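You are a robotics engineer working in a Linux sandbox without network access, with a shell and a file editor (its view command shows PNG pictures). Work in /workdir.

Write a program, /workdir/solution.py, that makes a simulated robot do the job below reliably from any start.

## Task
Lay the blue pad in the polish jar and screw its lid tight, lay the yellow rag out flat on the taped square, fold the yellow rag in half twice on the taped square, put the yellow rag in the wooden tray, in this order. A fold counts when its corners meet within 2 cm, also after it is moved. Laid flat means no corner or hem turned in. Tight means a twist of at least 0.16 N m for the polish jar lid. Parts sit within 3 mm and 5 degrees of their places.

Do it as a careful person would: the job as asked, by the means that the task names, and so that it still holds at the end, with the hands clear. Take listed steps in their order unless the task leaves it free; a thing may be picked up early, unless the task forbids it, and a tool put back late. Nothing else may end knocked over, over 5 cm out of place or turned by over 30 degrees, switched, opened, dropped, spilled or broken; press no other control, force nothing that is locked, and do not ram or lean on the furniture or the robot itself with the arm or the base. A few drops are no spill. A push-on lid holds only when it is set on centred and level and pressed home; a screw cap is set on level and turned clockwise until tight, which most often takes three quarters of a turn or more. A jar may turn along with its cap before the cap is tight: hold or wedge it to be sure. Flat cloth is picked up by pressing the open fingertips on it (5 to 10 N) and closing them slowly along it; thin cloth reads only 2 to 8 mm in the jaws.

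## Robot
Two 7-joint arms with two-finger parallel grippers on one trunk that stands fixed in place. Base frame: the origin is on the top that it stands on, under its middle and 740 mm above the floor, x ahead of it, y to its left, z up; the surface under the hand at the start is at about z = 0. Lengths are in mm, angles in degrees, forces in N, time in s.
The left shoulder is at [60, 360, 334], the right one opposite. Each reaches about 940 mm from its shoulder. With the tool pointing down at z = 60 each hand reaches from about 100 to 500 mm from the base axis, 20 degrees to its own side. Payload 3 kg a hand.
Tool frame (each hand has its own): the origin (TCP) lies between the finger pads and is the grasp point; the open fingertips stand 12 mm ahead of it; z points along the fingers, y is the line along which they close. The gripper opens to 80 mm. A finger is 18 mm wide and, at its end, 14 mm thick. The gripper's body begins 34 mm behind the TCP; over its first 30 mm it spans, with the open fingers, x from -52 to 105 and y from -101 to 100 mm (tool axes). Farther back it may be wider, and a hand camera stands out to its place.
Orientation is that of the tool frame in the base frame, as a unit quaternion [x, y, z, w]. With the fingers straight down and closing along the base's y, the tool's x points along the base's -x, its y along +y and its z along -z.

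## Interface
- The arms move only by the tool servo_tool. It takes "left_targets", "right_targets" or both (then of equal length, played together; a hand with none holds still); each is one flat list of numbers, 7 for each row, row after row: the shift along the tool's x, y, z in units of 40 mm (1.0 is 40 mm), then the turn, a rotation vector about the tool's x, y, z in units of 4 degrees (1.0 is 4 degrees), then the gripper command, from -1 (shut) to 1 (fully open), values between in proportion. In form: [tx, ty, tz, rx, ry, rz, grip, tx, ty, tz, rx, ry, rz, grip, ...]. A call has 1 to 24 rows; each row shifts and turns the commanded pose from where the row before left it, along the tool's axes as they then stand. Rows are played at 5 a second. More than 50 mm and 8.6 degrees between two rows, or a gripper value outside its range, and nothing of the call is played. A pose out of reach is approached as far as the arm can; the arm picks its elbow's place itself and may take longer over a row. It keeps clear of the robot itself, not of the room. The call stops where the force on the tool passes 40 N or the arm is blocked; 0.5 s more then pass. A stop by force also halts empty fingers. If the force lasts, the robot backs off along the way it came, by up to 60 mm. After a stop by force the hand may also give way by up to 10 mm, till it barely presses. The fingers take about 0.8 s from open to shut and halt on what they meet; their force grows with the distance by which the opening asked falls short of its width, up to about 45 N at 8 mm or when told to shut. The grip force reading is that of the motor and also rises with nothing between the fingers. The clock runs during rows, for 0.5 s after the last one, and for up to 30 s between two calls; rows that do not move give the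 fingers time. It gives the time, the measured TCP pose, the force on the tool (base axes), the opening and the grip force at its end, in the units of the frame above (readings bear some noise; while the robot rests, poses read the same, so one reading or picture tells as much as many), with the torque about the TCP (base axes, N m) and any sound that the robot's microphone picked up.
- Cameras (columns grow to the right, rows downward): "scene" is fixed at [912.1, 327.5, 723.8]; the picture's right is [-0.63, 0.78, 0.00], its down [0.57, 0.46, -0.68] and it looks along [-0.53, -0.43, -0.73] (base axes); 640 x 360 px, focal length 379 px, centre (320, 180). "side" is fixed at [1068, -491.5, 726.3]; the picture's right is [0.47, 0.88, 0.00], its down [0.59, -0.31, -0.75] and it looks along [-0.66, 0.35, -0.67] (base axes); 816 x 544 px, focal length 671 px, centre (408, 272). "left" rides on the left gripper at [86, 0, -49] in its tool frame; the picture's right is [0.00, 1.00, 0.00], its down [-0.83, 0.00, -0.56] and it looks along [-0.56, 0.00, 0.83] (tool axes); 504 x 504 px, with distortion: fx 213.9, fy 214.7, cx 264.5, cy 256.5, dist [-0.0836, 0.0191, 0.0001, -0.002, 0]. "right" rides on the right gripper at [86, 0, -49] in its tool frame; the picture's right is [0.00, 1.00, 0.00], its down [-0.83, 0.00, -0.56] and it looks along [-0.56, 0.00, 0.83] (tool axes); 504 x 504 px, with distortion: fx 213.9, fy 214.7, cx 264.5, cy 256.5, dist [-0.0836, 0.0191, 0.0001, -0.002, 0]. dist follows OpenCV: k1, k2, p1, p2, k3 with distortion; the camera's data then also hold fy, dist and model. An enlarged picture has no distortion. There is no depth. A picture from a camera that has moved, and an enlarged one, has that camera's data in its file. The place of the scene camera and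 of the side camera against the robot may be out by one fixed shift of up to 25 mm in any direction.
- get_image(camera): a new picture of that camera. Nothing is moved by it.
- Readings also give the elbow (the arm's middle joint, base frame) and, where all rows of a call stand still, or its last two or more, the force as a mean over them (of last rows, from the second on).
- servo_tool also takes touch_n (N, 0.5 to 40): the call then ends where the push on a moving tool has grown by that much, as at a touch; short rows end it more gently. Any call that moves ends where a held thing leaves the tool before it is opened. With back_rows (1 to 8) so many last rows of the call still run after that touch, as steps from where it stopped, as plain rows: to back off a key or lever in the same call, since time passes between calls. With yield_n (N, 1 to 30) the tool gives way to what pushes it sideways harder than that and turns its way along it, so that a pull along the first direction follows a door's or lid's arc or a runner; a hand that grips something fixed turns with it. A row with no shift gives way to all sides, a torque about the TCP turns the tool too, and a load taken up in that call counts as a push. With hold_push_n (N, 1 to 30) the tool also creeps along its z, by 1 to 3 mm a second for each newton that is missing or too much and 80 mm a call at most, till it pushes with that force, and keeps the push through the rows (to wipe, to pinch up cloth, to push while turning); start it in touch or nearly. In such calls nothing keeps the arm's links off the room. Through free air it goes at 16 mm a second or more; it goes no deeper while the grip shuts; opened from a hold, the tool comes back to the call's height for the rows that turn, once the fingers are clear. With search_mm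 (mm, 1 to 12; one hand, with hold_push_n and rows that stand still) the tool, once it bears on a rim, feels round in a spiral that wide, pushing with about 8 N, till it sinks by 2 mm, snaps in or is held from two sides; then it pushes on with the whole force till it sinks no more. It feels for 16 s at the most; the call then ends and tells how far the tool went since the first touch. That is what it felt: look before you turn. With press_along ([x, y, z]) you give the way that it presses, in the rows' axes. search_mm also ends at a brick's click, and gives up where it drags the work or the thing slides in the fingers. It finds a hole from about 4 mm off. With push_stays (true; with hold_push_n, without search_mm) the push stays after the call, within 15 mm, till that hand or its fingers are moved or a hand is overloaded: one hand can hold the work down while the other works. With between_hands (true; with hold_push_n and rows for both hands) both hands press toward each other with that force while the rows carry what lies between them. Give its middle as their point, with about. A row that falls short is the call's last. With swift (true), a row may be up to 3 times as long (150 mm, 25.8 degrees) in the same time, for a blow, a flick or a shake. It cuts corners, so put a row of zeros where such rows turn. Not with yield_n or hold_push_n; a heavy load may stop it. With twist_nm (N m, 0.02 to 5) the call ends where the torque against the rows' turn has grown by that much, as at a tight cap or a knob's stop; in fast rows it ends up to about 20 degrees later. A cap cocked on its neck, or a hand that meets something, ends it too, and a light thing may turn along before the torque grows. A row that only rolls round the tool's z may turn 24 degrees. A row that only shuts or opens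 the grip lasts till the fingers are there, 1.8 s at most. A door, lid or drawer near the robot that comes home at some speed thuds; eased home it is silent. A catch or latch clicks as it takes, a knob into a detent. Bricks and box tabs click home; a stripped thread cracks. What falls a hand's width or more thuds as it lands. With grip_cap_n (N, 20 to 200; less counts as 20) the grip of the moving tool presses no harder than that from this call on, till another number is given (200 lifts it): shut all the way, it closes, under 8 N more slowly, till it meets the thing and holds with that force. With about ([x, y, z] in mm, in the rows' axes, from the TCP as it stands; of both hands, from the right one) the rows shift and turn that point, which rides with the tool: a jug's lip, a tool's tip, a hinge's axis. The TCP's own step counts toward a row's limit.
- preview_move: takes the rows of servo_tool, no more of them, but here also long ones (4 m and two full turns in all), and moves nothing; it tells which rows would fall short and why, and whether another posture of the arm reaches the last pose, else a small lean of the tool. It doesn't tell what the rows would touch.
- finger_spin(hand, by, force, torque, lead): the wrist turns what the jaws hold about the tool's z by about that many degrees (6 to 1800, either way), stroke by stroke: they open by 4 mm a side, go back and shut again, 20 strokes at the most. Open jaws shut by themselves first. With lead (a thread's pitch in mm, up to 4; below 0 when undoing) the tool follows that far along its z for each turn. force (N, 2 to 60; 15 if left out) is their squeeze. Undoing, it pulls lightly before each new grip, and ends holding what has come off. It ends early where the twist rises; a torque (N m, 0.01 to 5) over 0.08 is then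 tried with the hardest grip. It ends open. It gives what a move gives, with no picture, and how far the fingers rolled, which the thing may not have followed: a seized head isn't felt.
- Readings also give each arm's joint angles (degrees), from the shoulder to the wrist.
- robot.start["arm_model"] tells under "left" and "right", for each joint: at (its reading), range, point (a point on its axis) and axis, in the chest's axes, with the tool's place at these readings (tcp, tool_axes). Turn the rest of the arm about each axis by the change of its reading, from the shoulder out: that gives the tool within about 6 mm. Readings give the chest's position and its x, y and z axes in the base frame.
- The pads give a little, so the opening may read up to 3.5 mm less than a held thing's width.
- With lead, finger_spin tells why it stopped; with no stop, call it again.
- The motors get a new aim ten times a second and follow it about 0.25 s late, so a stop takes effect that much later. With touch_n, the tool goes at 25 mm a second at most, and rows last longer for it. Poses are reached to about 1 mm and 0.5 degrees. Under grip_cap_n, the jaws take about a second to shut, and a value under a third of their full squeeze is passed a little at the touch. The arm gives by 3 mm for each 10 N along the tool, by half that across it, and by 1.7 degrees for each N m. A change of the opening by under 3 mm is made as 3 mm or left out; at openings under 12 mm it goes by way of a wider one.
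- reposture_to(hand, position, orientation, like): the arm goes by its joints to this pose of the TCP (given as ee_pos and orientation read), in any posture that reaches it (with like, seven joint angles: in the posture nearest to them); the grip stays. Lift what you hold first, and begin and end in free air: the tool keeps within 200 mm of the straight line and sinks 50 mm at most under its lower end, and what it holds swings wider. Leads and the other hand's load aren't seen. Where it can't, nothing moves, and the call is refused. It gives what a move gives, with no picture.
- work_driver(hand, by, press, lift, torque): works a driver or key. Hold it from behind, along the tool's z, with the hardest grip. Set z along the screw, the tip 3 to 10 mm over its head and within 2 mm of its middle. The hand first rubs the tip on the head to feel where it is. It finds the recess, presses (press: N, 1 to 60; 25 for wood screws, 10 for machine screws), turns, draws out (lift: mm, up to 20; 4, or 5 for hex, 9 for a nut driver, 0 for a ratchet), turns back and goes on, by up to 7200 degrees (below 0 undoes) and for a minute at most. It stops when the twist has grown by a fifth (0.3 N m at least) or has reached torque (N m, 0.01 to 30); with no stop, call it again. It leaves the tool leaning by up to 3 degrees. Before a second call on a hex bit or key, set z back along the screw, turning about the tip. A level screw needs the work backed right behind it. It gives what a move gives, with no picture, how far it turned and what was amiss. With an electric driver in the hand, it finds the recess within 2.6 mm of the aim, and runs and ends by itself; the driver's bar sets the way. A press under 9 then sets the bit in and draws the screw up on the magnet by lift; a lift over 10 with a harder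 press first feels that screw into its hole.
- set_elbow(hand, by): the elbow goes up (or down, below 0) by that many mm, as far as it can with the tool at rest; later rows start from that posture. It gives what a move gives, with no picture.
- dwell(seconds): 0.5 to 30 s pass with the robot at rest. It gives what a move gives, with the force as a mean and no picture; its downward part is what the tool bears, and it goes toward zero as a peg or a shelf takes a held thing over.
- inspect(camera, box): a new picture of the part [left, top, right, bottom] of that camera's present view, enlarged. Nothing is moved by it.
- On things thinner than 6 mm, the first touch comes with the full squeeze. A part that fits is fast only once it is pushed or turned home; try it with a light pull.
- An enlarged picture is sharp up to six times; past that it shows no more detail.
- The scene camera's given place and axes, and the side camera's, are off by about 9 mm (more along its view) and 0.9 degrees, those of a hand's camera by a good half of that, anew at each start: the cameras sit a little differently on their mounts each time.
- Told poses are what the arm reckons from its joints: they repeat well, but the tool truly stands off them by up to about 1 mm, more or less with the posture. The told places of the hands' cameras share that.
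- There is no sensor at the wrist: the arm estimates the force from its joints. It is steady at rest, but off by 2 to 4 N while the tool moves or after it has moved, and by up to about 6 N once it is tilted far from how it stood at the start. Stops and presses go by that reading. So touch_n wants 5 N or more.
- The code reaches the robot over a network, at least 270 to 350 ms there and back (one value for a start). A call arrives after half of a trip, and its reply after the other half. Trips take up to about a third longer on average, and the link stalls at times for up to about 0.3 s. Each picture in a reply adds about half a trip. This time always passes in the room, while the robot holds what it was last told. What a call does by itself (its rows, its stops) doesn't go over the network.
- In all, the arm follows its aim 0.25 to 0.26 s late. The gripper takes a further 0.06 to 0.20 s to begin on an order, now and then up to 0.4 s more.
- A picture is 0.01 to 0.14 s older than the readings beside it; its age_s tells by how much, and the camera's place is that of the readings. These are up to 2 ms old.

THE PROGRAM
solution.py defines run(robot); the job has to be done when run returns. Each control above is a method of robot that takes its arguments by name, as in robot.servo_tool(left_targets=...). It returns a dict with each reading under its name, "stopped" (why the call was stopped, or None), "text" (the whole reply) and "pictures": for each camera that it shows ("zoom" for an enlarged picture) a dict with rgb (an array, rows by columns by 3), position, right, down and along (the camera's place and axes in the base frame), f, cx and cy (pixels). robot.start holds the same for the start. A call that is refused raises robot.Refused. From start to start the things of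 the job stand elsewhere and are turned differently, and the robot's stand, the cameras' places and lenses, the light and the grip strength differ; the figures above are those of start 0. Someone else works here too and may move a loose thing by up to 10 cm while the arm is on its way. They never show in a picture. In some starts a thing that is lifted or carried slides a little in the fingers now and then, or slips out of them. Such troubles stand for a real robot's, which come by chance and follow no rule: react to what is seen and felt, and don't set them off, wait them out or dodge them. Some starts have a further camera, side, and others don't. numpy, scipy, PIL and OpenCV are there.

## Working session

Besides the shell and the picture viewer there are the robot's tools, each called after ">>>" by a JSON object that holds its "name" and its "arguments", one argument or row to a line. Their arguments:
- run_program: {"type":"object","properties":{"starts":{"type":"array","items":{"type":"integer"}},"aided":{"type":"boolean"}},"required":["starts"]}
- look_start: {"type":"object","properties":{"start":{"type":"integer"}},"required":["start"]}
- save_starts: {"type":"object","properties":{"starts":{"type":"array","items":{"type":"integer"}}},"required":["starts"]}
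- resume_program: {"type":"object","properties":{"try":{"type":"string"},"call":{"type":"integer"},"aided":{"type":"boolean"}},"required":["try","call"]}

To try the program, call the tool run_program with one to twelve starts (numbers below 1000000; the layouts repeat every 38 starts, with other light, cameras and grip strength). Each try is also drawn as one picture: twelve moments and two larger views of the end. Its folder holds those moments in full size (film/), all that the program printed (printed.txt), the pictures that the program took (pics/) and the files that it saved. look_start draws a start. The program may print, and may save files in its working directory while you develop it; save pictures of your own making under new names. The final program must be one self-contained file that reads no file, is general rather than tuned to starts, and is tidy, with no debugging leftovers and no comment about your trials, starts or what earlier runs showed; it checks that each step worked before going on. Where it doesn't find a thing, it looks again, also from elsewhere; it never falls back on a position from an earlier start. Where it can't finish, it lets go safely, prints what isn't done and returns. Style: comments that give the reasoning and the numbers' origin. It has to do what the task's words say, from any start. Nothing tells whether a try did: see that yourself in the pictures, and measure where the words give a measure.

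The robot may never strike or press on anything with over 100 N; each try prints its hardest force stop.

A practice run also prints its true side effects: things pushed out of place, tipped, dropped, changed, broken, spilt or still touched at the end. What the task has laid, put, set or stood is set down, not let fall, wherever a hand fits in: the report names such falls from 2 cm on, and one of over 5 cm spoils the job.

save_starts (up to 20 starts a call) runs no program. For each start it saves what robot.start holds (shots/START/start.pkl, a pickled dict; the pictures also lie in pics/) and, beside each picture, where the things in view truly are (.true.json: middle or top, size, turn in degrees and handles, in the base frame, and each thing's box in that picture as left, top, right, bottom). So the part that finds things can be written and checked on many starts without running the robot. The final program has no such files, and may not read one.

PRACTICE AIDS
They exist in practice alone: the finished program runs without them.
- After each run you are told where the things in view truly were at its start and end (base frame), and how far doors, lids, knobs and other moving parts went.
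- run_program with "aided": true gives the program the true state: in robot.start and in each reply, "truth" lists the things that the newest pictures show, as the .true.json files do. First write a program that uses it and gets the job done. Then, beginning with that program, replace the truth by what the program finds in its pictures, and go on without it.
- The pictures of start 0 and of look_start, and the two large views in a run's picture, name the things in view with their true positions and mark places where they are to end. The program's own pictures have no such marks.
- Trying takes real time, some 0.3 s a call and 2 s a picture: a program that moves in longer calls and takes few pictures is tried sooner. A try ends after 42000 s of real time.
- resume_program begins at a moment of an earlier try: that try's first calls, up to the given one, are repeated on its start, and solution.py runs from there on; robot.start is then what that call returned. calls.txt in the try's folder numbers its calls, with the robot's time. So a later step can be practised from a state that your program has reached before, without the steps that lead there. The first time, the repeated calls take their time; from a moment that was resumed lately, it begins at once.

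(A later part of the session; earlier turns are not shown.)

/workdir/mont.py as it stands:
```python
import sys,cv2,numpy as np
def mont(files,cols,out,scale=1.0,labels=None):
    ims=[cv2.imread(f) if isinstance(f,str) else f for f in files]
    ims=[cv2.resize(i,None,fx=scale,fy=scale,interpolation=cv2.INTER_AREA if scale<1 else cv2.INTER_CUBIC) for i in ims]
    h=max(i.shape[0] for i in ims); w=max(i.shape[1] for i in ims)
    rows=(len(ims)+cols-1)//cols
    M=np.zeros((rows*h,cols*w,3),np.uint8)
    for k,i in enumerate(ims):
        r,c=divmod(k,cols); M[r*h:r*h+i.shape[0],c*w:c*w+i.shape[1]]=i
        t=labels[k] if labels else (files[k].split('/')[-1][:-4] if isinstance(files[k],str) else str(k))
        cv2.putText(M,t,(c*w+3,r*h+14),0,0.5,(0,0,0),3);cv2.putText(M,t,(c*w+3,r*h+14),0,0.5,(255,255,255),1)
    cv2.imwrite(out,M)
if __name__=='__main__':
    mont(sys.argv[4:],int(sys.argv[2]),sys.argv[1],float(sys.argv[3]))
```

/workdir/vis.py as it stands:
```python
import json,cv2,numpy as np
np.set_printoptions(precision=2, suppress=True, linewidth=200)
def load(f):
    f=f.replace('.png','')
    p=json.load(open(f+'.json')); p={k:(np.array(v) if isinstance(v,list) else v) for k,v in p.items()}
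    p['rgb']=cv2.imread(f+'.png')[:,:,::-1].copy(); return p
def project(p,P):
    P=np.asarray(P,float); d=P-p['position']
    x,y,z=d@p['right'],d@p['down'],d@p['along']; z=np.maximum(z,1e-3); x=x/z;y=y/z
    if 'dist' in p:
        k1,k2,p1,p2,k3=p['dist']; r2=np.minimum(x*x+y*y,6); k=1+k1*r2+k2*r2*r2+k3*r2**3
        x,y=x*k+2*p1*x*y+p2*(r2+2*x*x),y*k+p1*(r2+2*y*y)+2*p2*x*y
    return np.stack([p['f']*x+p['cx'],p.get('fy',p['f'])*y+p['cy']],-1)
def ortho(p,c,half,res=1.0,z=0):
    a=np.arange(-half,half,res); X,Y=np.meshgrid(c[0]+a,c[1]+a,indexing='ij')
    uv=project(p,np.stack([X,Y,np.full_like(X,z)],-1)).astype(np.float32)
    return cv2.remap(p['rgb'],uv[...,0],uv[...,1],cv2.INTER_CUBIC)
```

```bash
cd /workdir; for f in m12 m13 m14 m15 m16; do echo "#### $f"; cut -c1-210 src/$f.py | head -24; done; grep -h -i "reach" runs/029_start0/log.txt | cut -c1-400 | head -5
```

```text
#### m12
def main(robot):
    g=Rig(robot); s=start_no(); e=Eyes(g)
    k=[0,1,2,3,4,5,6,7,8,10,13,14].index(s)
    w1=(44,60)[k%2]; r1=(0,40)[k//2%2]; r2=(0,45,45)[k%3]; wc=(80,60)[k//6]; ins=(42,30)[k//3%2]
    print('VAR w1',w1,'r1',r1,'r2',r2,'wc',wc,'ins',ins)
    o,t=flatten(g,e)
    if not t or t['lies_open']<0.8: return
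    g.move(right=(at([650,-200],200),down(180)),left=(at([300,-40],200),down(0)))
    n,_=o.middle(1,14); f,_=o.middle(3,14); u=unit(f-n); a=bearing(u)
    pinch3(g,{'left':(n,a,0,w1,None),'right':(f,a+180,0,w1,None)},6,8,'P1'); stage(g,'P1',half=260)
    hf=length(f-n)/2; m=np.array([480,-90.])
    g.follow([dict(right=(at(f,200),),left=(at(n,200),),step=25),dict(right=(at([480+hf,-140],200),down(180)),left=(at([480-hf,-140],200),down(0)),step=25)])
    lay2(g,{'right':(m+[hf,0],down(180),0),'left':(m-[hf,0],down(0),0)},np.array([0,1.]),230,165+(60-w1)/2,r1,'F1',22)
    g.move(right=(at([600,-300],250),down(90)),left=(at([400,100],250),down(-45)))
    o,t=look(g,e,'FOLD1')
    if max(spread(t)[:2])>50: return
    for j in range(2):
        hem,inw=o.middle(2,20); cre,_=o.middle(0,10); v=unit(cre-hem); a=bearing(v)
        g.move(right=(at(hem-[0,30],200),down(a)),left=(at(cre+[0,50],200),down(a+180)))
        P=pinch3(g,{'right':(hem,a,0,80,None),'left':(cre,a+180,0,wc,None)},5,3.2,'P2'); stage(g,'P2',at(hem,20),230)
        leg=lambda dz,w,**k:dict({h:(p+[0,0,dz],R,w) for h,(p,R) in P.items()},**k)
        g.follow([leg(36,0,step=12,rest=1)]); V=e.view('right'); al=at((-inw[1],inw[0]),0)
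        y=yellowness(V.sample(np.array([[at(hem+inw*i,1)+al*j for j in(-6,0,6)] for i in(-8,-2,4)]))).mean(1)*100
        print('TWO yel',y)
#### m13
def main(robot):
    g=Rig(robot); s=start_no()
    k=[0,1,2,3,4,5,6,7,8,10,13,14].index(s); V=k%6+1
    print('VAR',V)
    C=foldA(g,flatten2(g),40)[:,:2]
    if max(length(C[0]-C[1]),length(C[2]-C[3]))>30: return
    u=unit(C[0]+C[1]-C[2]-C[3]); v=np.array([-u[1],u[0]]); a=bearing(v); mid=C.mean(0); top=(C[0]+C[3])/2; bot=(C[1]+C[2])/2
    g.follow([dict(right=(at([600,-300],200),down(90)),left=(at([380,60],200),down(-45))),dict(right=(at(mid-[0,30],120),down(a)),left=(at(mid+v*200,120),down(a+180)))])
    hem=mid+v*17; cre=mid+v*153
    if V==5:
        ins=42; w=52; near=(C[2]+C[3])/2+u*(ins-w/2); pr=near+v*13; pl=near+v*150; L=length(C[0]-C[3])/2-ins
        P=pinch3(g,{'right':(pr,a,0,w,u*(w/2-2)),'left':(pl,a+180,0,w,u*(w/2-2))},4,3.2,'P2'); stage(g,'P2',at(pr,20),200)
        leg=lambda d,z,w=0,**k:dict({h:(p+at(u*d,z),R,w) for h,(p,R) in P.items()},**k)
        g.follow([leg(15,36,step=12,rest=1)]); robot.get_image(camera='right')
        assert g.follow([leg(L*0.8,L*0.85,step=25),leg(L*1.2,L*0.85,step=25),leg(2*L-20,32,step=20),leg(2*L-6,16,step=8,rest=1)]); stage(g,'F2 laid',at(mid+u*100+v*80,20)); robot.get_image(camera='right')
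        g.follow([leg(2*L-6,16,44,rest=3)]); robot.get_image(camera='right')
        g.follow([leg(2*L+70,12,44,step=10),leg(2*L+70,100,44)]); stage(g,'F2 free',at(mid+u*100+v*80,20)); return
    if V==1: P=pinch3(g,{'right':(hem,a,0,44,None),'left':(cre,a+180,0,44,None)},6,3.2,'P2')
    elif V in(2,4,6):
        w={2:44,4:80,6:62}[V]
        P=pinch3(g,{'left':(cre,a+180,0,w,None)},5,3.2,'P2'); p,R=P['left']
        g.follow([dict(left=(p+[0,0,12],turn(at(u,0),-10)@R),step=6)])
        P.update(pinch3(g,{'right':(hem,a,0,w,None)},5,3.2,'P2'))
    else:
#### m14
def main(robot):
    g=Rig(robot); s=start_no()
    k=[0,1,2,3,4,5,6,7,8,10,13,14].index(s); V='ABCD'[k%4]
    print('VAR',V)
    C=foldA(g,flatten2(g),40)[:,:2]
    if max(length(C[0]-C[1]),length(C[2]-C[3]))>30: return
    u=unit(C[0]+C[1]-C[2]-C[3]); v=np.array([-u[1],u[0]]); a=bearing(v); mid=C.mean(0); top=(C[0]+C[3])/2; bot=(C[1]+C[2])/2
    tilt=30 if V=='C' else 20; w={'A':42,'B':42,'C':44,'D':52}[V]; press=5 if V in 'AB' else 6
    g.follow([dict(right=(at([600,-300],200),down(90)),left=(at([380,60],200),down(-45))),dict(right=(at(mid-[0,30],90),down(a,-tilt),w),left=(at(mid+v*200,90),down(a+180)))])
    cre=mid+v*153; hem=bot+v*3
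    if V in 'AB':
        p=mid+v*(110 if V=='A' else 100); d=16 if V=='A' else 22
        g.follow([dict(left=(at(p,40),down(a+180),44 if V=='A' else 80)),dict(left=(at(p,20),),step=10),dict(left=(at(p,13.5),),step=1.5),dict(left=(at(p+v*d,13.5),),step=3,rest=1)]); show(g,' drag')
        if V=='B': g.follow([dict(left=(at(p+v*d,40),),step=10)])
        g.follow([dict(right=(at(bot,50),))]); robot.get_image(camera='right'); stage(g,'EXP',at(hem,20),230)
    if V=='A':
        P=pinch3(g,{'right':(hem,a,tilt,w,None)},press,3.2,'P2'); g.follow([dict(left=(at(p+v*d,50),),step=10)])
        P.update(pinch3(g,{'left':(cre,a+180,0,44,None)},5,3.2,'P2'))
    else: P=pinch3(g,{'right':(hem,a,tilt,w,None),'left':(cre+(v*4 if V=='B' else 0),a+180,0,w,None)},press,3.2,'P2')
    stage(g,'P2',at(hem,20),230)
    leg=lambda dz,w,**k:dict({h:(p+[0,0,dz],R,w) for h,(p,R) in P.items()},**k)
    g.follow([leg(36,0,step=12,rest=1)]); robot.get_image(camera='right'); robot.get_image(camera='left')
    hf=length(P['left'][0][:2]-P['right'][0][:2])/2; m=np.array([570,-110.]); Rr=down(90,-tilt); dz=P['right'][0][2]-P['left'][0][2]
    g.follow([leg(200,0,step=25),dict(right=(at([440,-110-hf],215+dz),Rr),left=(at([440,-110+hf],215),down(-90)),step=25)])
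#### m15
def main(robot):
    g=Rig(robot); s=start_no()
    k=[0,1,2,3,4,5,6,7,8,10,13,14].index(s); d=(17,25)[k%2]; tilt=(20,10,0)[k//2%3]; w=42; press=4.5
    print('VAR d',d,'tilt',tilt)
    C=foldA(g,flatten2(g),40)[:,:2]
    if max(length(C[0]-C[1]),length(C[2]-C[3]))>30: return
    u=unit(C[0]+C[1]-C[2]-C[3]); v=np.array([-u[1],u[0]]); a=bearing(v); mid=C.mean(0); top=(C[0]+C[3])/2; bot=(C[1]+C[2])/2
    p=top+v*(34+26); wr=52
    g.follow([dict(right=(at([560,-230],90),down(a+90),wr),left=(at([380,60],200),down(-45))),dict(right=(at(p,40),),left=(at(mid+v*300,150),down(a+180))),dict(right=(at(p,19),),step=10),dict(right=(at(p,13.0),
    g.follow([dict(right=(at(p+v*x/2,13+0.06*(-1)**i),None,wr-x)) for i,x in enumerate(np.linspace(0,d,int(d/3.3)+1)[1:])]+[dict(right=(at(p+v*d/2,13),),rest=1)]); show(g,' drag')
    g.follow([dict(right=(at(p+v*d/2,60),),step=12),dict(right=(at(bot,50),down(a,-tilt),w))]); robot.get_image(camera='right'); C=stage(g,'EXP',at(bot,20),230)[:,:2]
    cre=mid+v*153; hem=bot+v*(3 if tilt else 9)
    g.move(left=(at(cre+v*20,80),down(a+180)))
    P=pinch3(g,{'right':(hem,a,tilt,w,None),'left':(cre,a+180,0,w,None)},press,3.2,'P2')
    stage(g,'P2',at(hem,20),230)
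    leg=lambda dz,w,**k:dict({h:(p+[0,0,dz],R,w) for h,(p,R) in P.items()},**k)
    g.follow([leg(36,0,step=12,rest=1)]); robot.get_image(camera='right'); robot.get_image(camera='left')
    hf=length(P['left'][0][:2]-P['right'][0][:2])/2; m=np.array([570,-110.]); Rr=down(90,-tilt); dz=P['right'][0][2]-P['left'][0][2]
    g.follow([leg(200,0,step=25),dict(right=(at([440,-110-hf],215+dz),Rr),left=(at([440,-110+hf],215),down(-90)),step=25)])
    lay2(g,{'right':(m-[0,hf],Rr,dz),'left':(m+[0,hf],down(-90),0)},np.array([1.,0]),260,175+(80-w)/2,0,'F2',26)
    g.move(right=(at([400,-260],120),down(45,10),80),left=(at([500,100],200),)); robot.get_image(camera='right')
#### m16
def main(robot):
    g=Rig(robot); s=start_no()
    k=[0,1,2,3,4,5,6,7,8,10,13,14].index(s); wc=(42,80)[k%2]; h=(35,65,100)[k//2%3]; wh=(44,76)[k//6]; press=4
    print('VAR wc',wc,'h',h,'wh',wh)
    C=foldA(g,flatten2(g),40)[:,:2]
    if max(length(C[0]-C[1]),length(C[2]-C[3]))>40: return
    u=unit(C[0]+C[1]-C[2]-C[3]); v=np.array([-u[1],u[0]]); a=bearing(v); mid=C.mean(0); bot=(C[1]+C[2])/2
    cre=bot+v*160; hem=bot+v*16
    g.follow([dict(right=(at(hem-v*30,120),down(a),wh),left=(at(cre+v*20,120),down(a+180),wc))]); g.move(right=(at(hem,60),))
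    robot.get_image(camera='left')
    P=pinch4(g,{'left':(cre,a+180,0,wc,None)},5,4,'PC')
    q=length(cre-hem); pl=P['left'][0]-at(v*(q-np.sqrt(q*q-h*h)),0)*0
    back=q-np.sqrt(q*q-h*h); hem=hem+v*back
    g.follow([dict(left=(pl+[0,0,h],),right=(at(hem,60),),step=12,rest=1)]); robot.get_image(camera='right')
    P.update(pinch3(g,{'right':(hem,a,0,wh,None)},press,4,'PH')); stage(g,'P2',at(hem,20),230)
    pr=P['right'][0]; dz=(wh-wc)/2
    g.follow([dict(right=(pr+at(-v*back*.8,40),),left=(pl+[0,0,max(h,40)],),step=12,rest=1)]); robot.get_image(camera='right')
    hf=q/2; m=np.array([570,-110.])
    g.follow([dict(right=(pr+at(-v*back,190-dz),),left=(pl+[0,0,190],),step=25),dict(right=(at([440,-110-hf],215-dz),down(90)),left=(at([440,-110+hf],215),down(-90)),step=25)])
    dzr=max(-dz,0); dzl=max(dz,0)
    lay2(g,{'right':(m-[0,hf],down(90),dzr),'left':(m+[0,hf],down(-90),dzl)},np.array([1.,0]),260,175+(80-max(wc,wh))/2,0,'F2',26)
    g.move(right=(at([400,-260],120),down(45,10),80),left=(at([500,100],200),)); robot.get_image(camera='right')
    cut 12 reach
```

```bash
cd /workdir; for r in 019 020 021 022 023; do echo "== $r"; for s in 0 1 2 3 4 5 6 7 8 10 13 14; do f=runs/${r}_start$s/log.txt; [ -f $f ] && echo $s $(grep -h "^VAR" $f | cut -c1-30) $(grep -h "F2 free" $f | head -1 | sed 's/F2 free//; s/top [0-9.]*//' | cut -c1-90); done; done
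```

```text
== 019
0
1
2
3
4
5
6
7
8
10
13
14
== 020
0 VAR w1 44 r1 0 r2 0 wc 80 ins [[430,-188,1],[431,-178,3],[418,-189,2],[418,-183,9]] [10, 9, 15, 17, 12, 15]
1 VAR w1 60 r1 0 r2 45 wc 80 ins [[436,-199,1],[430,-184,3],[390,-152,1],[418,-192,6]] [16, 49, 20, 51, 66, 15]
2 VAR w1 44 r1 40 r2 45 wc 80 in [[435,-197,1],[429,-189,2],[389,-159,1],[422,-195,7]] [10, 49, 14, 50, 60, 10]
3 VAR w1 60 r1 40 r2 0 wc 80 ins [[435,-206,1],[429,-192,3],[399,-178,1],[418,-197,8]] [15, 28, 20, 33, 46, 13]
4 VAR w1 44 r1 0 r2 45 wc 80 ins [[418,-175,1],[423,-115,1],[426,-189,3],[424,-193,4]] [60, 5, 19, 74, 16, 78]
5 VAR w1 60 r1 0 r2 45 wc 80 ins [[445,-203,1],[415,-164,1],[400,-172,1],[421,-193,3]] [49, 30, 26, 17, 55, 30]
6 VAR w1 44 r1 40 r2 0 wc 60 ins [[429,-185,1],[429,-190,2],[425,-235,1],[457,-246,2]] [5, 34, 67, 45, 50, 63]
7 VAR w1 60 r1 40 r2 45 wc 60 in [[411,-188,1],[422,-194,2],[418,-202,3],[446,-221,4]] [13, 34, 48, 9, 16, 36]
8 VAR w1 44 r1 0 r2 45 wc 60 ins [[431,-216,1],[427,-206,3],[383,-173,1],[434,-208,9]] [11, 62, 12, 55, 64, 9]
10 VAR w1 60 r1 0 r2 0 wc 60 ins [[429,-211,1],[422,-128,1],[423,-209,1],[421,-210,8]] [83, 7, 11, 81, 6, 82]
13 VAR w1 44 r1 40 r2 45 wc 60 in
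14 VAR w1 60 r1 40 r2 45 wc 60 in [[430,-215,1],[428,-207,3],[385,-177,1],[428,-209,16]] [8, 56, 16, 52, 59, 13]
== 021
0 VAR 1
1 VAR 2 [[412,-197,7],[581,-245,1],[303,-247,1],[404,-210,6]] [176, 108, 15, 278, 120, 180]
2 VAR 3 [[408,-194,1],[391,-164,1],[379,-169,1],[399,-192,3]] [34, 31, 9, 13, 38, 29]
3 VAR 4 [[434,-224,1],[431,-213,3],[418,-196,4],[438,-207,6]] [12, 23, 18, 21, 32, 10]
4 VAR 5 [[666,-243,3],[662,-237,1],[543,-172,5],[665,-236,16]] [7, 138, 15, 136, 142, 15]
5 VAR 6
6 VAR 1 [[408,-209,1],[441,-48,1],[414,-99,3],[401,-198,4]] [164, 100, 13, 58, 110, 155]
7 VAR 2
8 VAR 3
10 VAR 4
13 VAR 5 [[667,-243,2],[661,-236,1],[531,-202,23],[659,-232,20]] [9, 132, 23, 136, 144, 20]
14 VAR 6 [[425,-213,1],[413,-197,1],[407,-208,1],[427,-220,6]] [20, 24, 9, 13, 19, 27]
== 022
0 VAR A [[444,-136,1],[402,-96,1],[394,-98,1],[363,-94,7]] [58, 32, 91, 8, 63, 40]
1 VAR B [[415,-131,4],[414,-90,1],[373,-95,1],[378,-105,1]] [41, 11, 45, 41, 55, 39]
2 VAR C [[411,-187,1],[428,-88,1],[421,-95,1],[399,-186,3]] [100, 94, 12, 10, 93, 102]
3 VAR D [[414,-196,1],[444,-84,1],[400,-110,1],[403,-185,5]] [116, 75, 16, 51, 87, 109]
4 VAR A [[427,-135,1],[395,-131,1],[366,-104,1],[375,-118,4]] [32, 17, 55, 40, 68, 24]
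5 VAR B [[371,-58,1],[421,-29,1],[323,-30,1],[361,-54,6]] [58, 45, 12, 98, 56, 65]
6 VAR C [[446,-190,1],[424,-72,1],[370,-88,14],[403,-196,1]] [120, 114, 43, 58, 128, 126]
7 VAR D [[408,-194,1],[375,-109,1],[361,-115,1],[404,-183,5]] [91, 81, 12, 15, 92, 80]
8 VAR A
10 VAR B [[426,-66,2],[452,-63,1],[337,-11,1],[369,-66,7]] [26, 64, 57, 126, 105, 83]
13 VAR C [[428,-186,1],[413,-87,1],[361,-99,1],[407,-180,24]] [100, 96, 32, 53, 110, 96]
14 VAR D [[413,-195,1],[451,-63,1],[355,-80,6],[407,-197,6]] [137, 128, 8, 98, 129, 141]
== 023
0 VAR d 17 tilt 20 [[436,-285,1],[625,-221,21],[308,-240,1],[443,-289,4]] [201, 144, 9, 318, 136, 195]
1 VAR d 25 tilt 20 [[399,-184,1],[404,-185,2],[402,-199,1],[425,-218,7]] [5, 30, 43, 14, 15, 39]
2 VAR d 17 tilt 10
3 VAR d 25 tilt 10
4 VAR d 17 tilt 0 [[409,-193,1],[439,-82,1],[397,-114,1],[401,-188,6]] [115, 74, 11, 53, 80, 113]
5 VAR d 25 tilt 0 [[379,-14,3],[390,-13,1],[348,-120,2],[387,-158,5]] [11, 55, 144, 115, 110, 145]
6 VAR d 17 tilt 20 [[411,-247,1],[543,-35,13],[331,-244,3],[417,-202,14]] [250, 96, 47, 298, 80, 209]
7 VAR d 25 tilt 20
8 VAR d 17 tilt 10
10 VAR d 25 tilt 10
13 VAR d 17 tilt 0 [[412,-187,1],[447,-42,1],[351,-164,1],[408,-219,1]] [149, 79, 32, 155, 65, 181]
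14 VAR d 25 tilt 0 [[422,-202,1],[442,15,1],[388,-98,1],[401,-187,5]] [218, 90, 26, 125, 109, 206]
```

```bash
cd /workdir; cat src/m20.py; cut -c1-300 runs/029_start0/log.txt | head -20; cat devlib.py
```

```text
def main(robot):
    g=Rig(robot); s=start_no(); a={0:-55,1:-65,2:-75,3:-90}[s]; way=heading(a); side=heading(a+90); end=np.array([510,-220.]); hf=69
    def leg(d,z,r=0,**k):
        R=turn(at(side,0),r); p=end+way*(d-213)
        return dict(right=(at(p-side*hf,z),R@down(90+a),0),left=(at(p+side*hf,z),R@down(a-90),0),**k)
    print(a,g.follow([dict(right=(at([480,-230],190),down(90),0),left=(at([480,-90],190),down(-90),0))]))
    print('hang',g.follow([leg(88,190,step=25,rest=3)]),g.now['time'])
    print('swing',g.follow([leg(0,180,step=48),leg(35,148,step=49),leg(80,127,step=49),leg(185,110,30,step=25),leg(213,100,30,step=12)]),g.now['time'],g.pos('left'),g.pos('right'),g.now['text'][:300])
-55 True
hang True 6.2
    cut 12 reach
swing False 12.4 [ 545. -148.  112.] [ 437. -237.  110.] time: 12.4
left_ee_pos: [545.2, -148.4, 111.7]
left_orientation: [0.927, 0.293, -0.07, -0.221]
left_force: [0.2, 0.7, 0.4]
left_moment: [0.2, 0.05, 0.1]
left_width: 0.0
left_finger_force: 33.9
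left_joint angles: [32.2, 77.6, 49.6, 33.7, -47.8, 106.8, -87.2]
left_elbow: [297.0, 135.9, 349.1]
left han
import glob,json,cv2,pickle,numpy as np,sys,time
from scipy.spatial.transform import Rotation as Rot
from scipy.optimize import least_squares
from scipy import ndimage
from vis import load
from mont import mont
np.set_printoptions(precision=2, suppress=True, linewidth=200)
def use(*names):
    import inspect
    G=inspect.stack()[1].frame.f_globals
    for n in names: exec(compile(open(f'/workdir/src/{n}.py').read(),n,'exec'),G)
def truth(s):
    T={}
    for c in ('scene','side','left','right'):
        for t in json.load(open(f'/workdir/shots/{s%38}/pics/000_{c}.true.json'))['things']:
            if 'centre' in t or t['name']=='taped square': T[t['name']]=t
    return T
```

```bash
cd /workdir; cat mont.py; for s in 0 1 2 3 4 5 6 7 8 10 13 14; do echo $s $(grep -h "^VAR" runs/024_start$s/log.txt) $(grep -h "F2 free" runs/024_start$s/log.txt | cut -c8-100) $(ls runs/024_start$s/pics/*right.png | xargs -n1 basename | tr '\n' ' '); done
```

```text
import sys,cv2,numpy as np
def mont(files,cols,out,scale=1.0,labels=None):
    ims=[cv2.imread(f) if isinstance(f,str) else f for f in files]
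    ims=[cv2.resize(i,None,fx=scale,fy=scale,interpolation=cv2.INTER_AREA if scale<1 else cv2.INTER_CUBIC) for i in ims]
    h=max(i.shape[0] for i in ims); w=max(i.shape[1] for i in ims)
    rows=(len(ims)+cols-1)//cols
    M=np.zeros((rows*h,cols*w,3),np.uint8)
    for k,i in enumerate(ims):
        r,c=divmod(k,cols); M[r*h:r*h+i.shape[0],c*w:c*w+i.shape[1]]=i
        t=labels[k] if labels else (files[k].split('/')[-1][:-4] if isinstance(files[k],str) else str(k))
        cv2.putText(M,t,(c*w+3,r*h+14),0,0.5,(0,0,0),3);cv2.putText(M,t,(c*w+3,r*h+14),0,0.5,(255,255,255),1)
    cv2.imwrite(out,M)
if __name__=='__main__':
    mont(sys.argv[4:],int(sys.argv[2]),sys.argv[1],float(sys.argv[3]))
0 VAR wc 42 h 35 wh 44 000_right.png
1 VAR wc 80 h 35 wh 44 [[428,-216,1],[426,-209,3],[416,-198,3],[420,-198,13]] top 19.0 [8, 11, 23, 15, 22, 16] 000_right.png 045_right.png 053_right.png 064_right.png
2 VAR wc 42 h 65 wh 44 [[410,-211,1],[406,-199,2],[403,-182,3],[449,-207,7]] top 22.0 [13, 53, 40, 17, 30, 44] 000_right.png 047_right.png 055_right.png 066_right.png
3 VAR wc 80 h 65 wh 44 [[467,-242,1],[448,-209,1],[435,-212,1],[467,-218,8]] top 34.0 [38, 33, 25, 13, 44, 22] 000_right.png 043_right.png 051_right.png 062_right.png
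4 VAR wc 42 h 100 wh 44 [[419,-176,1],[411,-165,1],[417,-246,4],[435,-242,5]] top 34.0 [14, 18, 68, 81, 70, 81] 000_right.png 059_right.png 067_right.png 077_right.png
5 VAR wc 80 h 100 wh 44 [[485,-248,1],[477,-240,3],[456,-222,3],[472,-222,7]] top 41.0 [11, 16, 30, 28, 39, 19] 000_right.png 044_right.png 052_right.png 063_right.png
6 VAR wc 42 h 35 wh 76 [[436,-200,1],[432,-202,3],[401,-193,1],[419,-209,3]] top 31.0 [5, 24, 19, 32, 36, 15] 000_right.png 042_right.png 050_right.png 061_right.png
7 VAR wc 80 h 35 wh 76 [[437,-202,1],[432,-198,1],[425,-205,1],[443,-214,8]] top 27.0 [6, 21, 15, 10, 12, 21] 000_right.png 042_right.png 050_right.png 061_right.png
8 VAR wc 42 h 65 wh 76 [[430,-191,1],[451,-222,1],[424,-165,8],[462,-187,10]] top 40.0 [37, 44, 33, 63, 28, 38] 000_right.png 053_right.png 061_right.png 072_right.png
10 VAR wc 80 h 65 wh 76 [[448,-238,1],[419,-220,1],[439,-220,3],[461,-228,4]] top 36.0 [34, 23, 17, 20, 20, 43] 000_right.png 042_right.png 050_right.png 062_right.png
13 VAR wc 42 h 100 wh 76 [[467,-218,1],[478,-214,3],[394,-126,1],[390,-117,2]] top 42.0 [12, 10, 127, 122, 117, 131] 000_right.png 053_right.png 061_right.png 072_right.png
14 VAR wc 80 h 100 wh 76 [[491,-198,1],[475,-207,3],[446,-187,1],[476,-196,5]] top 67.0 [18, 32, 16, 35, 46, 11] 000_right.png 046_right.png 054_right.png 066_right.png
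```

```bash
cd /workdir; python mont.py /tmp/a.png 4 0.7 runs/024_start1/pics/045_right.png runs/024_start7/pics/042_right.png runs/024_start2/pics/047_right.png runs/024_start10/pics/042_right.png runs/024_start4/pics/059_right.png runs/024_start14/pics/046_right.png runs/024_start7/pics/050_right.png runs/024_start7/pics/061_right.png
```

```text
(no output)
```

View /tmp/a.png

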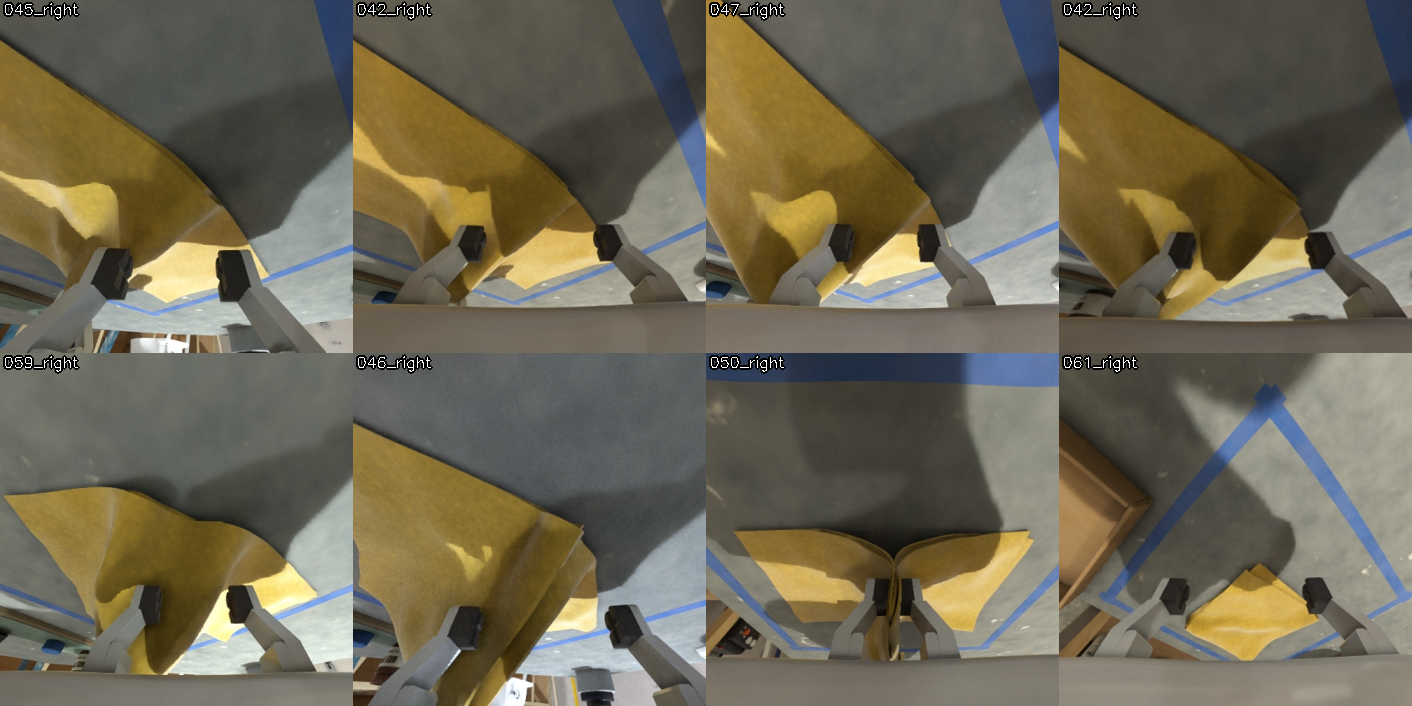

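```bash
cd /workdir; for r in 026 027 028; do echo "== $r"; for s in 0 1 2 3 4 5 6 7 8 10 13 14; do f=runs/${r}_start$s/log.txt; grep -q TRAY $f && { echo $s $(grep -h "^VAR" $f | cut -c5-40); grep -h -E "F2 free|^P3|T hang|TRAY" $f | sed 's/\[[0-9]*, [0-9]*, [0-9]*, [0-9]*, [0-9]*, [0-9]*\]$//' | cut -c1-85; } ; done; done | head -75
```

```text
== 026
== 027
2 h 15 wh 80 flip 0
F2 free [[427,-194,1],[418,-193,1],[415,-200,2],[422,-201,7]] top 30.0 
P3 [[420,-191,1],[412,-188,1],[408,-195,1],[415,-196,7]] top 30.0 
T hang [[425,-370,39],[527,-247,1],[515,-227,1],[416,-341,44]] top 228.0 
TRAY [[-83,-85],[-159,44],[-171,35],[-62,-108]] [7.0, 1.0, 1.0, 7.0] 61.0 
4 h 32 wh 62 flip 0
F2 free [[436,-197,1],[430,-193,2],[398,-187,1],[418,-196,7]] top 26.0 
P3 [[433,-197,1],[428,-193,2],[396,-187,1],[415,-196,6]] top 36.0 
T hang [[474,-374,45],[604,-269,1],[521,-260,1],[492,-341,47]] top 232.0 
TRAY [[-98,-89],[-162,99],[-156,-21],[-100,-59]] [7.0, 1.0, 1.0, 22.0] 58.0 
5 h 32 wh 80 flip 0
F2 free [[425,-216,1],[422,-209,3],[413,-204,4],[431,-210,9]] top 20.0 
P3 [[425,-214,1],[422,-207,3],[414,-202,4],[431,-208,8]] top 29.0 
T hang [[426,-335,30],[417,-336,44],[415,-325,41],[411,-313,65]] top 239.0 
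TRAY [[-108,-74],[-97,-77],[-103,-73],[-81,-74]] [7.0, 9.0, 9.0, 17.0] 35.0 
7 h 15 wh 62 flip 1
F2 free [[414,-188,1],[406,-185,1],[405,-199,1],[422,-208,7]] top 36.0 
P3 [[416,-190,1],[407,-187,1],[407,-202,1],[426,-211,5]] top 45.0 
T hang [[663,-347,29],[491,-265,1],[496,-312,1],[591,-393,64]] top 235.0 
TRAY [[-113,95],[-139,-85],[-143,-61],[-77,44]] [13.0, 1.0, 7.0, 7.0] 68.0 
8 h 15 wh 80 flip 1
F2 free [[420,-196,1],[416,-190,1],[412,-200,1],[434,-209,6]] top 37.0 
P3 [[429,-197,1],[424,-190,1],[421,-201,1],[442,-210,5]] top 44.0 
T hang [[428,-197,1],[423,-190,1],[420,-201,1],[441,-210,5]] top 34.0 
TRAY [[-283,-153],[-290,-159],[-278,-161],[-271,-139]] [1.0, 1.0, 1.0, 5.0] 34.0 
13 h 32 wh 62 flip 1
F2 free [[431,-215,1],[424,-204,3],[397,-191,1],[415,-204,8]] top 22.0 
P3 [[434,-216,1],[425,-204,2],[399,-191,1],[416,-204,7]] top 27.0 
T hang [[579,-328,39],[590,-348,54],[586,-378,41],[593,-385,68]] top 236.0 
TRAY [[-102,78],[-87,82],[-100,68],[-73,80]] [10.0, 8.0, 7.0, 7.0] 33.0 
14 h 32 wh 80 flip 1
F2 free [[425,-204,1],[415,-191,1],[410,-201,1],[429,-214,3]] top 32.0 
P3 [[424,-207,1],[414,-194,1],[409,-204,1],[429,-218,3]] top 33.0 
T hang [[515,-307,41],[525,-323,45],[529,-335,42],[532,-336,62]] top 238.0 
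TRAY [[-103,72],[-99,67],[-101,56],[-79,66]] [8.0, 7.0, 7.0, 7.0] 29.0 
== 028
1 h 30 wh 70 tv 0
F2 free [[437,-224,1],[433,-218,3],[395,-183,1],[412,-196,7]] top 22.0 
P3 [[450,-226,1],[447,-219,3],[408,-185,1],[434,-201,4]] top 32.0 
T hang [[429,-414,52],[418,-413,58],[391,-299,48],[388,-317,68]] top 248.0 
TRAY [[-1,-65],[-25,-53],[-92,-43],[-55,-63]] [7.0, 7.0, 7.0, 7.0] 45.0 
2 h 15 wh 74 tv 0
F2 free [[407,-245,1],[407,-235,3],[403,-235,2],[424,-240,9]] top 51.0 
P3 [[427,-246,1],[425,-237,3],[419,-237,2],[443,-238,6]] top 52.0 
T hang [[427,-246,1],[425,-237,3],[419,-237,2],[443,-238,6]] top 52.0 
TRAY [[-245,-46],[-254,-48],[-254,-54],[-253,-30]] [1.0, 3.0, 2.0, 6.0] 52.0 
3 h 30 wh 74 tv 0
F2 free [[424,-219,1],[419,-210,3],[410,-201,3],[430,-207,8]] top 34.0 
P3 [[430,-219,1],[424,-210,3],[416,-202,3],[436,-207,7]] top 34.0 
T hang [[515,-403,41],[537,-275,1],[510,-268,1],[496,-327,48]] top 237.0 
TRAY [[-66,-26],[-153,35],[-176,42],[-74,-24]] [7.0, 8.0, 1.0, 26.0] 58.0 
4 h 15 wh 70 tv 1
F2 free [[437,-175,1],[418,-194,1],[408,-192,1],[436,-201,7]] top 47.0 
P3 [[438,-172,1],[423,-193,1],[412,-192,1],[439,-199,6]] top 44.0 
T hang [[550,-384,30],[521,-254,1],[513,-241,1],[494,-367,39]] top 221.0 
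TRAY [[-104,-1],[-192,12],[-202,3],[-96,-53]] [7.0, 1.0, 1.0, 8.0] 62.0 
5 h 30 wh 70 tv 1
F2 free [[433,-193,1],[418,-192,1],[414,-200,4],[417,-200,9]] top 41.0 
P3 [[449,-193,1],[432,-192,1],[428,-200,3],[431,-199,7]] top 36.0 
T hang [[428,-429,88],[418,-352,40],[424,-327,34],[415,-331,50]] top 240.0 
TRAY [[4,-113],[-88,-81],[-102,-68],[-83,-87]] [7.0, 7.0, 11.0, 8.0] 29.0 
6 h 15 wh 74 tv 1
F2 free [[425,-220,1],[420,-211,3],[411,-201,4],[439,-210,8]] top 33.0 
P3 [[440,-218,1],[434,-210,3],[423,-201,3],[450,-208,5]] top 39.0 
T hang [[540,-372,37],[523,-236,1],[547,-232,1],[453,-345,55]] top 227.0 
TRAY [[-80,22],[-153,13],[-163,44],[-54,-59]] [7.0, 1.0, 1.0, 7.0] 56.0 
7 h 30 wh 74 tv 1
F2 free [[430,-173,1],[418,-177,1],[410,-195,1],[409,-192,9]] top 47.0 
P3 [[436,-173,1],[425,-177,1],[421,-191,1],[422,-187,4]] top 46.0 
T hang [[536,-356,63],[532,-332,39],[531,-323,42],[525,-310,60]] top 240.0 
TRAY [[-27,-94],[-113,-14],[-112,-33],[-82,-51]] [7.0, 25.0, 29.0, 11.0] 48.0 
10 h 30 wh 70 tv 2
F2 free [[432,-225,1],[429,-216,3],[391,-185,1],[411,-198,5]] top 23.0 grep: runs/026_start0/log.txt: No such file or directory
grep: runs/026_start1/log.txt: No such file or directory
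grep: runs/026_start2/log.txt: No such file or directory
grep: runs/026_start4/log.txt: No such file or directory
grep: runs/026_start5/log.txt: No such file or directory
grep: runs/026_start6/log.txt: No such file or directory
grep: runs/026_start7/log.txt: No such file or directory
grep: runs/026_start8/log.txt: No such file or directory
grep: runs/026_start10/log.txt: No such file or directory
grep: runs/026_start13/log.txt: No such file or directory
grep: runs/026_start14/log.txt: No such file or directory
```

```bash
cd /workdir; cat src/view.py src/eyes.py src/ragsee.py; cat lg.sh
```

```text
class View:
    """One picture with its camera. `mount` (3 angles in degrees, 3 shifts in mm, in
    the camera's axes) corrects the told pose for the way the camera really sits."""

    def __init__(self, picture, mount=None):
        self.rgb = np.asarray(picture["rgb"], np.float32)
        self.told_axes = np.column_stack([picture[k] for k in ("right", "down", "along")])
        self.told_pos = np.array(picture["position"], float)
        self.focal = np.array([picture["f"], picture.get("fy", picture["f"])], float)
        self.centre = np.array([picture["cx"], picture["cy"]], float)
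        self.dist = np.array(picture.get("dist", np.zeros(5)), float)
        self.remount(np.zeros(6) if mount is None else mount)

    def remount(self, mount):
        self.axes = self.told_axes @ Rot.from_rotvec(mount[:3], degrees=True).as_matrix()
        self.pos = self.told_pos + self.told_axes @ mount[3:]

    def project(self, points):
        local = (np.asarray(points, float) - self.pos) @ self.axes
        depth = np.maximum(local[..., 2], 1e-3)
        x, y = local[..., 0] / depth, local[..., 1] / depth
        k1, k2, p1, p2, k3 = self.dist
        r2 = np.minimum(x * x + y * y, 6.0)  # the lens model holds only inside the picture
        k = 1 + k1 * r2 + k2 * r2 ** 2 + k3 * r2 ** 3
        bent = np.stack([x * k + 2 * p1 * x * y + p2 * (r2 + 2 * x * x),
                         y * k + p1 * (r2 + 2 * y * y) + 2 * p2 * x * y], -1)
        return np.clip(bent * self.focal + self.centre, -1e4, 1e4)

    def flat_pixels(self, pixels):
        """Pixels as directions [x, y, 1] in the camera's axes."""
        bent = ((np.asarray(pixels, float) - self.centre) / self.focal).reshape(-1, 1, 2)
        flat = cv2.undistortPointsIter(bent, np.eye(3), self.dist, None, None,
                                       (cv2.TERM_CRITERIA_COUNT, 30, 0)).reshape(-1, 2)
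        return np.column_stack([flat, np.ones(len(flat))])

    def on_plane(self, flat, z=0.0):
        rays = flat @ self.axes.T
        return self.pos + rays * ((z - self.pos[2]) / rays[:, 2:])

    def sample(self, points, image=None):
        """Colours at points of the room (rows x columns x 3); 0 outside the picture."""
        pixels = self.project(points).astype(np.float32)
        return cv2.remap(self.rgb if image is None else image, pixels[..., 0], pixels[..., 1],
                         cv2.INTER_LINEAR)

    def plan(self, grid, z=0.0, image=None):
        """The picture as seen from straight above, on a Grid at height z."""
        return self.sample(grid.points(z), image)


class Grid:
    """A raster on the table: rows run along x, columns along y."""

    def __init__(self, centre, half, step=1.0):
        self.step = step
        self.origin = np.asarray(centre, float)[:2] - half
        self.shape = tuple(np.broadcast_to(np.round(2 * np.asarray(half) / step), 2).astype(int))

    def points(self, z=0.0):
        cells = np.stack(np.indices(self.shape), -1)
        return np.concatenate([self.place(cells), np.full(self.shape + (1,), z)], -1)

    def place(self, cells):
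        return self.origin + np.asarray(cells, float) * self.step

    def cell(self, xy):
        return (np.asarray(xy, float)[..., :2] - self.origin) / self.step
class Eyes:
    """The hand cameras. They sit up to 2 cm off their told places, so they are first fitted
    on the tape; the fixed cameras are too far off and too often hidden to be of use."""

    # Poses (position, yaw, pitch) that show the tape from different sides and heights.
    SURVEY = ({"left": ((520, 100, 300), -20, 25), "right": ((470, -200, 300), 0, 25)},
              {"left": ((460, 60, 220), -90, 10), "right": ((480, -220, 220), 80, 10)},
              {"left": ((450, 70, 300), -160, 20), "right": ((430, -260, 300), 150, 20)})

    def __init__(self, rig):
        self.rig = rig
        views = {hand: [View(rig.robot.start["pictures"][hand])] for hand in HANDS}
        for poses in self.SURVEY:
            rig.move(**{hand: (np.array(p, float), down(yaw, pitch), 80)
                        for hand, (p, yaw, pitch) in poses.items()})
            for hand in HANDS:
                views[hand].append(View(rig.robot.get_image(camera=hand)["pictures"][hand]))
        self.white = {hand: np.median([table_colour(v) for v in views[hand]], axis=0).astype(np.float32)
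                      for hand in HANDS}
        for hand in HANDS:
            for view in views[hand]:
                view.rgb /= self.white[hand]
        square = find_square(views["left"] + views["right"])
        self.mounts, self.square, errors = calibrate(views, square)
        self.survey = views

    def view(self, hand, box=None):
        if box is None:
            reply = self.rig.robot.get_image(camera=hand)
            picture = reply["pictures"][hand]
        else:
            reply = self.rig.robot.inspect(camera=hand, box=[int(x) for x in box])
            picture = reply["pictures"]["zoom"]
        self.reply = reply
        view = View(picture, self.mounts[hand])
        view.rgb /= self.white[hand]
        return view


def yellowness(colours):
    """The rag reads 0.13; the top, the tape, the wood and the green board read about 0."""
    red, green, blue = np.moveaxis(colours, -1, 0)
    return np.minimum(2 * green - red - blue, (red - blue) / 2) / (red + green + blue + 15)


class Outline:
    """The rag's outline on the top."""

    def __init__(self, view, grid, z=2.0, level=0.055):
        yellow = cv2.GaussianBlur(yellowness(view.plan(grid, z)), (0, 0), 1.0)
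        core = ndimage.binary_opening(yellow > 0.075, iterations=2)
        mask = (yellow > level) & ndimage.binary_dilation(core, iterations=12)
        contours, _ = cv2.findContours(mask.astype(np.uint8), cv2.RETR_EXTERNAL, cv2.CHAIN_APPROX_NONE)
        contour = max(contours, key=cv2.contourArea)[:, 0, ::-1]
        self.points = grid.place(contour)
        self.area = cv2.contourArea(contour) * grid.step ** 2
        yaw = wrap(4 * cv2.minAreaRect(self.points.astype(np.float32))[2]) / 4
        # far left, near left, near right, far right
        self.corners = self.points[(self.points @ heading(yaw + np.array([45, 135, 225, 315])).T).argmax(axis=0)]

    def middle(self, side, inset=0.0):
        """The middle of a side (0 left, 1 near, 2 right, 3 far) and the way inward."""
        a, b = self.corners[side], self.corners[(side + 1) % 4]
        along = unit(b - a)
        inward = np.array([-along[1], along[0]])
        offsets = self.points - (a + b) / 2
        depth = offsets[np.abs(offsets @ along) < 25] @ inward
        return (a + b) / 2 + (np.median(depth[depth < 50]) + inset) * inward, inward


#!/bin/bash
# lg.sh run pattern
for s in ${S:-0 6 1 7 2 8 3 10 4 13 5 14}; do echo "== $s"; grep -E "$2|^Trace|Error" runs/$1_start$s/log.txt | cut -c1-${W:-130} | sed 's/, /,/g'; done
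```

```bash
cd /workdir; grep -h "cut" runs/02[4-8]_start*/log.txt | sed 's/^ *cut [0-9]* //' | sed 's/[0-9.]\+/N/g' | sort | uniq -c | sort -rn | head; grep -h "cut" runs/028_start*/log.txt | head -4; cat mock.py | head -40
```

```text
      5 stopped in row N (left hand): the held thing left the tool; the commanded pose is now the measured one
      4 stopped in row N (right hand): the held thing left the tool; the commanded pose is now the measured one
      4 stopped in row N (right hand): the force on the tool passed its limit at N N (the readings are from after the
    cut 10 stopped in row 1 (right hand): the force on the tool passed its limit at 40 N (the readings are from after the
    cut 13 stopped in row 6 (left hand): the held thing left the tool; the commanded pose is now the measured one
    cut 17 stopped in row 4 (right hand): the force on the tool passed its limit at 40 N (the readings are from after the
    cut 12 stopped in row 4 (right hand): the force on the tool passed its limit at 40 N (the readings are from after the
"""Smoke test: kinematics only, pictures drawn from a fixed plan view."""
import sys,os,pickle,copy,json,numpy as np,cv2
from scipy.spatial.transform import Rotation as Rot
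class Refused(Exception): pass
class Mock:
    Refused=Refused
    def __init__(s,n):
        s.start=pickle.load(open(f'/workdir/shots/{n}/start.pkl','rb')); s.t=0; s.calls=0
        s.truth=json.load(open(f'/workdir/shots/{n}/pics/000_scene.true.json'))['things']; s.start['truth']=s.truth
        for t in s.truth:
            if t['name']=='yellow rag': t['lies_open']=1; t['own_corners']=[[660,-200,1],[660,-195,1],[300,-195,1],[300,-200,1]]
        s.p={h:np.array(s.start[h+'_ee_pos'],float) for h in('left','right')}
        s.R={h:Rot.from_quat(s.start[h+'_orientation']).as_matrix() for h in s.p}; s.w={h:80 for h in s.p}
        M=np.full((1200,1600,3),120,np.uint8); s.M=M
        def box(x0,x1,y0,y1,c): M[x0:x1,y0+800:y1+800]=c
        box(275,685,-349,69,(40,90,200)); box(295,665,-329,49,(120,120,120)); box(313,647,-323,43,(220,200,60))
        for h in s.p: s.start['pictures'][h]=s.pic(h)
    def pic(s,h):
        R=s.R[h]; P=dict(position=s.p[h]+R@[86,0,-49],right=R@[0,1,0],down=R@[-.829,0,-.559],along=R@[-.559,0,.829],f=214.,cx=252.,cy=252.)
        v,u=np.indices((504,504)); d=((u-252)/214)[...,None]*P['right']+((v-252)/214)[...,None]*P['down']+P['along']
        k=-P['position'][2]/np.minimum(d[...,2],-1e-3); X=P['position']+d*k[...,None]
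        P['rgb']=cv2.remap(s.M,(X[...,1]+800).astype('f4'),X[...,0].astype('f4'),cv2.INTER_LINEAR,borderValue=(100,100,100)); return P
    def rep(s,**k):
        s.calls+=1; r=dict(time=s.t,stopped=None,text='',truth=s.truth,pictures={},**k)
        for h in s.p: r.update({h+'_ee_pos':s.p[h].round(1).tolist(),h+'_orientation':Rot.from_matrix(s.R[h]).as_quat().tolist(),h+'_width':max(s.w[h],3),h+'_force':[0,0,0],h+'_moment':[0,0,0],h+'_finger_force':1.,h+'_joint angles':[0]*7})
        return r
    def servo_tool(s,left_targets=None,right_targets=None,**o):
        for h,T in(('left',left_targets),('right',right_targets)):
            if T is None: continue
            T=np.array(T).reshape(-1,7); assert 1<=len(T)<=24; n=len(T)
            for r in T:
                m=3 if o.get('swift') else 1; roll=np.linalg.norm(r[3:5])<1e-6
                assert np.linalg.norm(r[:3])*40<=50*m and np.linalg.norm(r[3:6])*4<=(24 if roll else 8.6*m),r
                s.p[h]=s.p[h]+s.R[h]@r[:3]*40; s.R[h]=s.R[h]@Rot.from_rotvec(r[3:6]*4,degrees=True).as_matrix(); s.w[h]=(r[6]+1)*40
        s.t+=n/5+.8; return s.rep()
    def get_image(s,camera):
        r=s.rep(); r['pictures']={camera:s.pic(camera if camera in s.p else 'right')}; return r
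    def inspect(s,camera,box):
        r=s.rep(); r['pictures']={'zoom':s.pic(camera if camera in s.p else 'right')}; return r
    def dwell(s,seconds): return s.rep()
```

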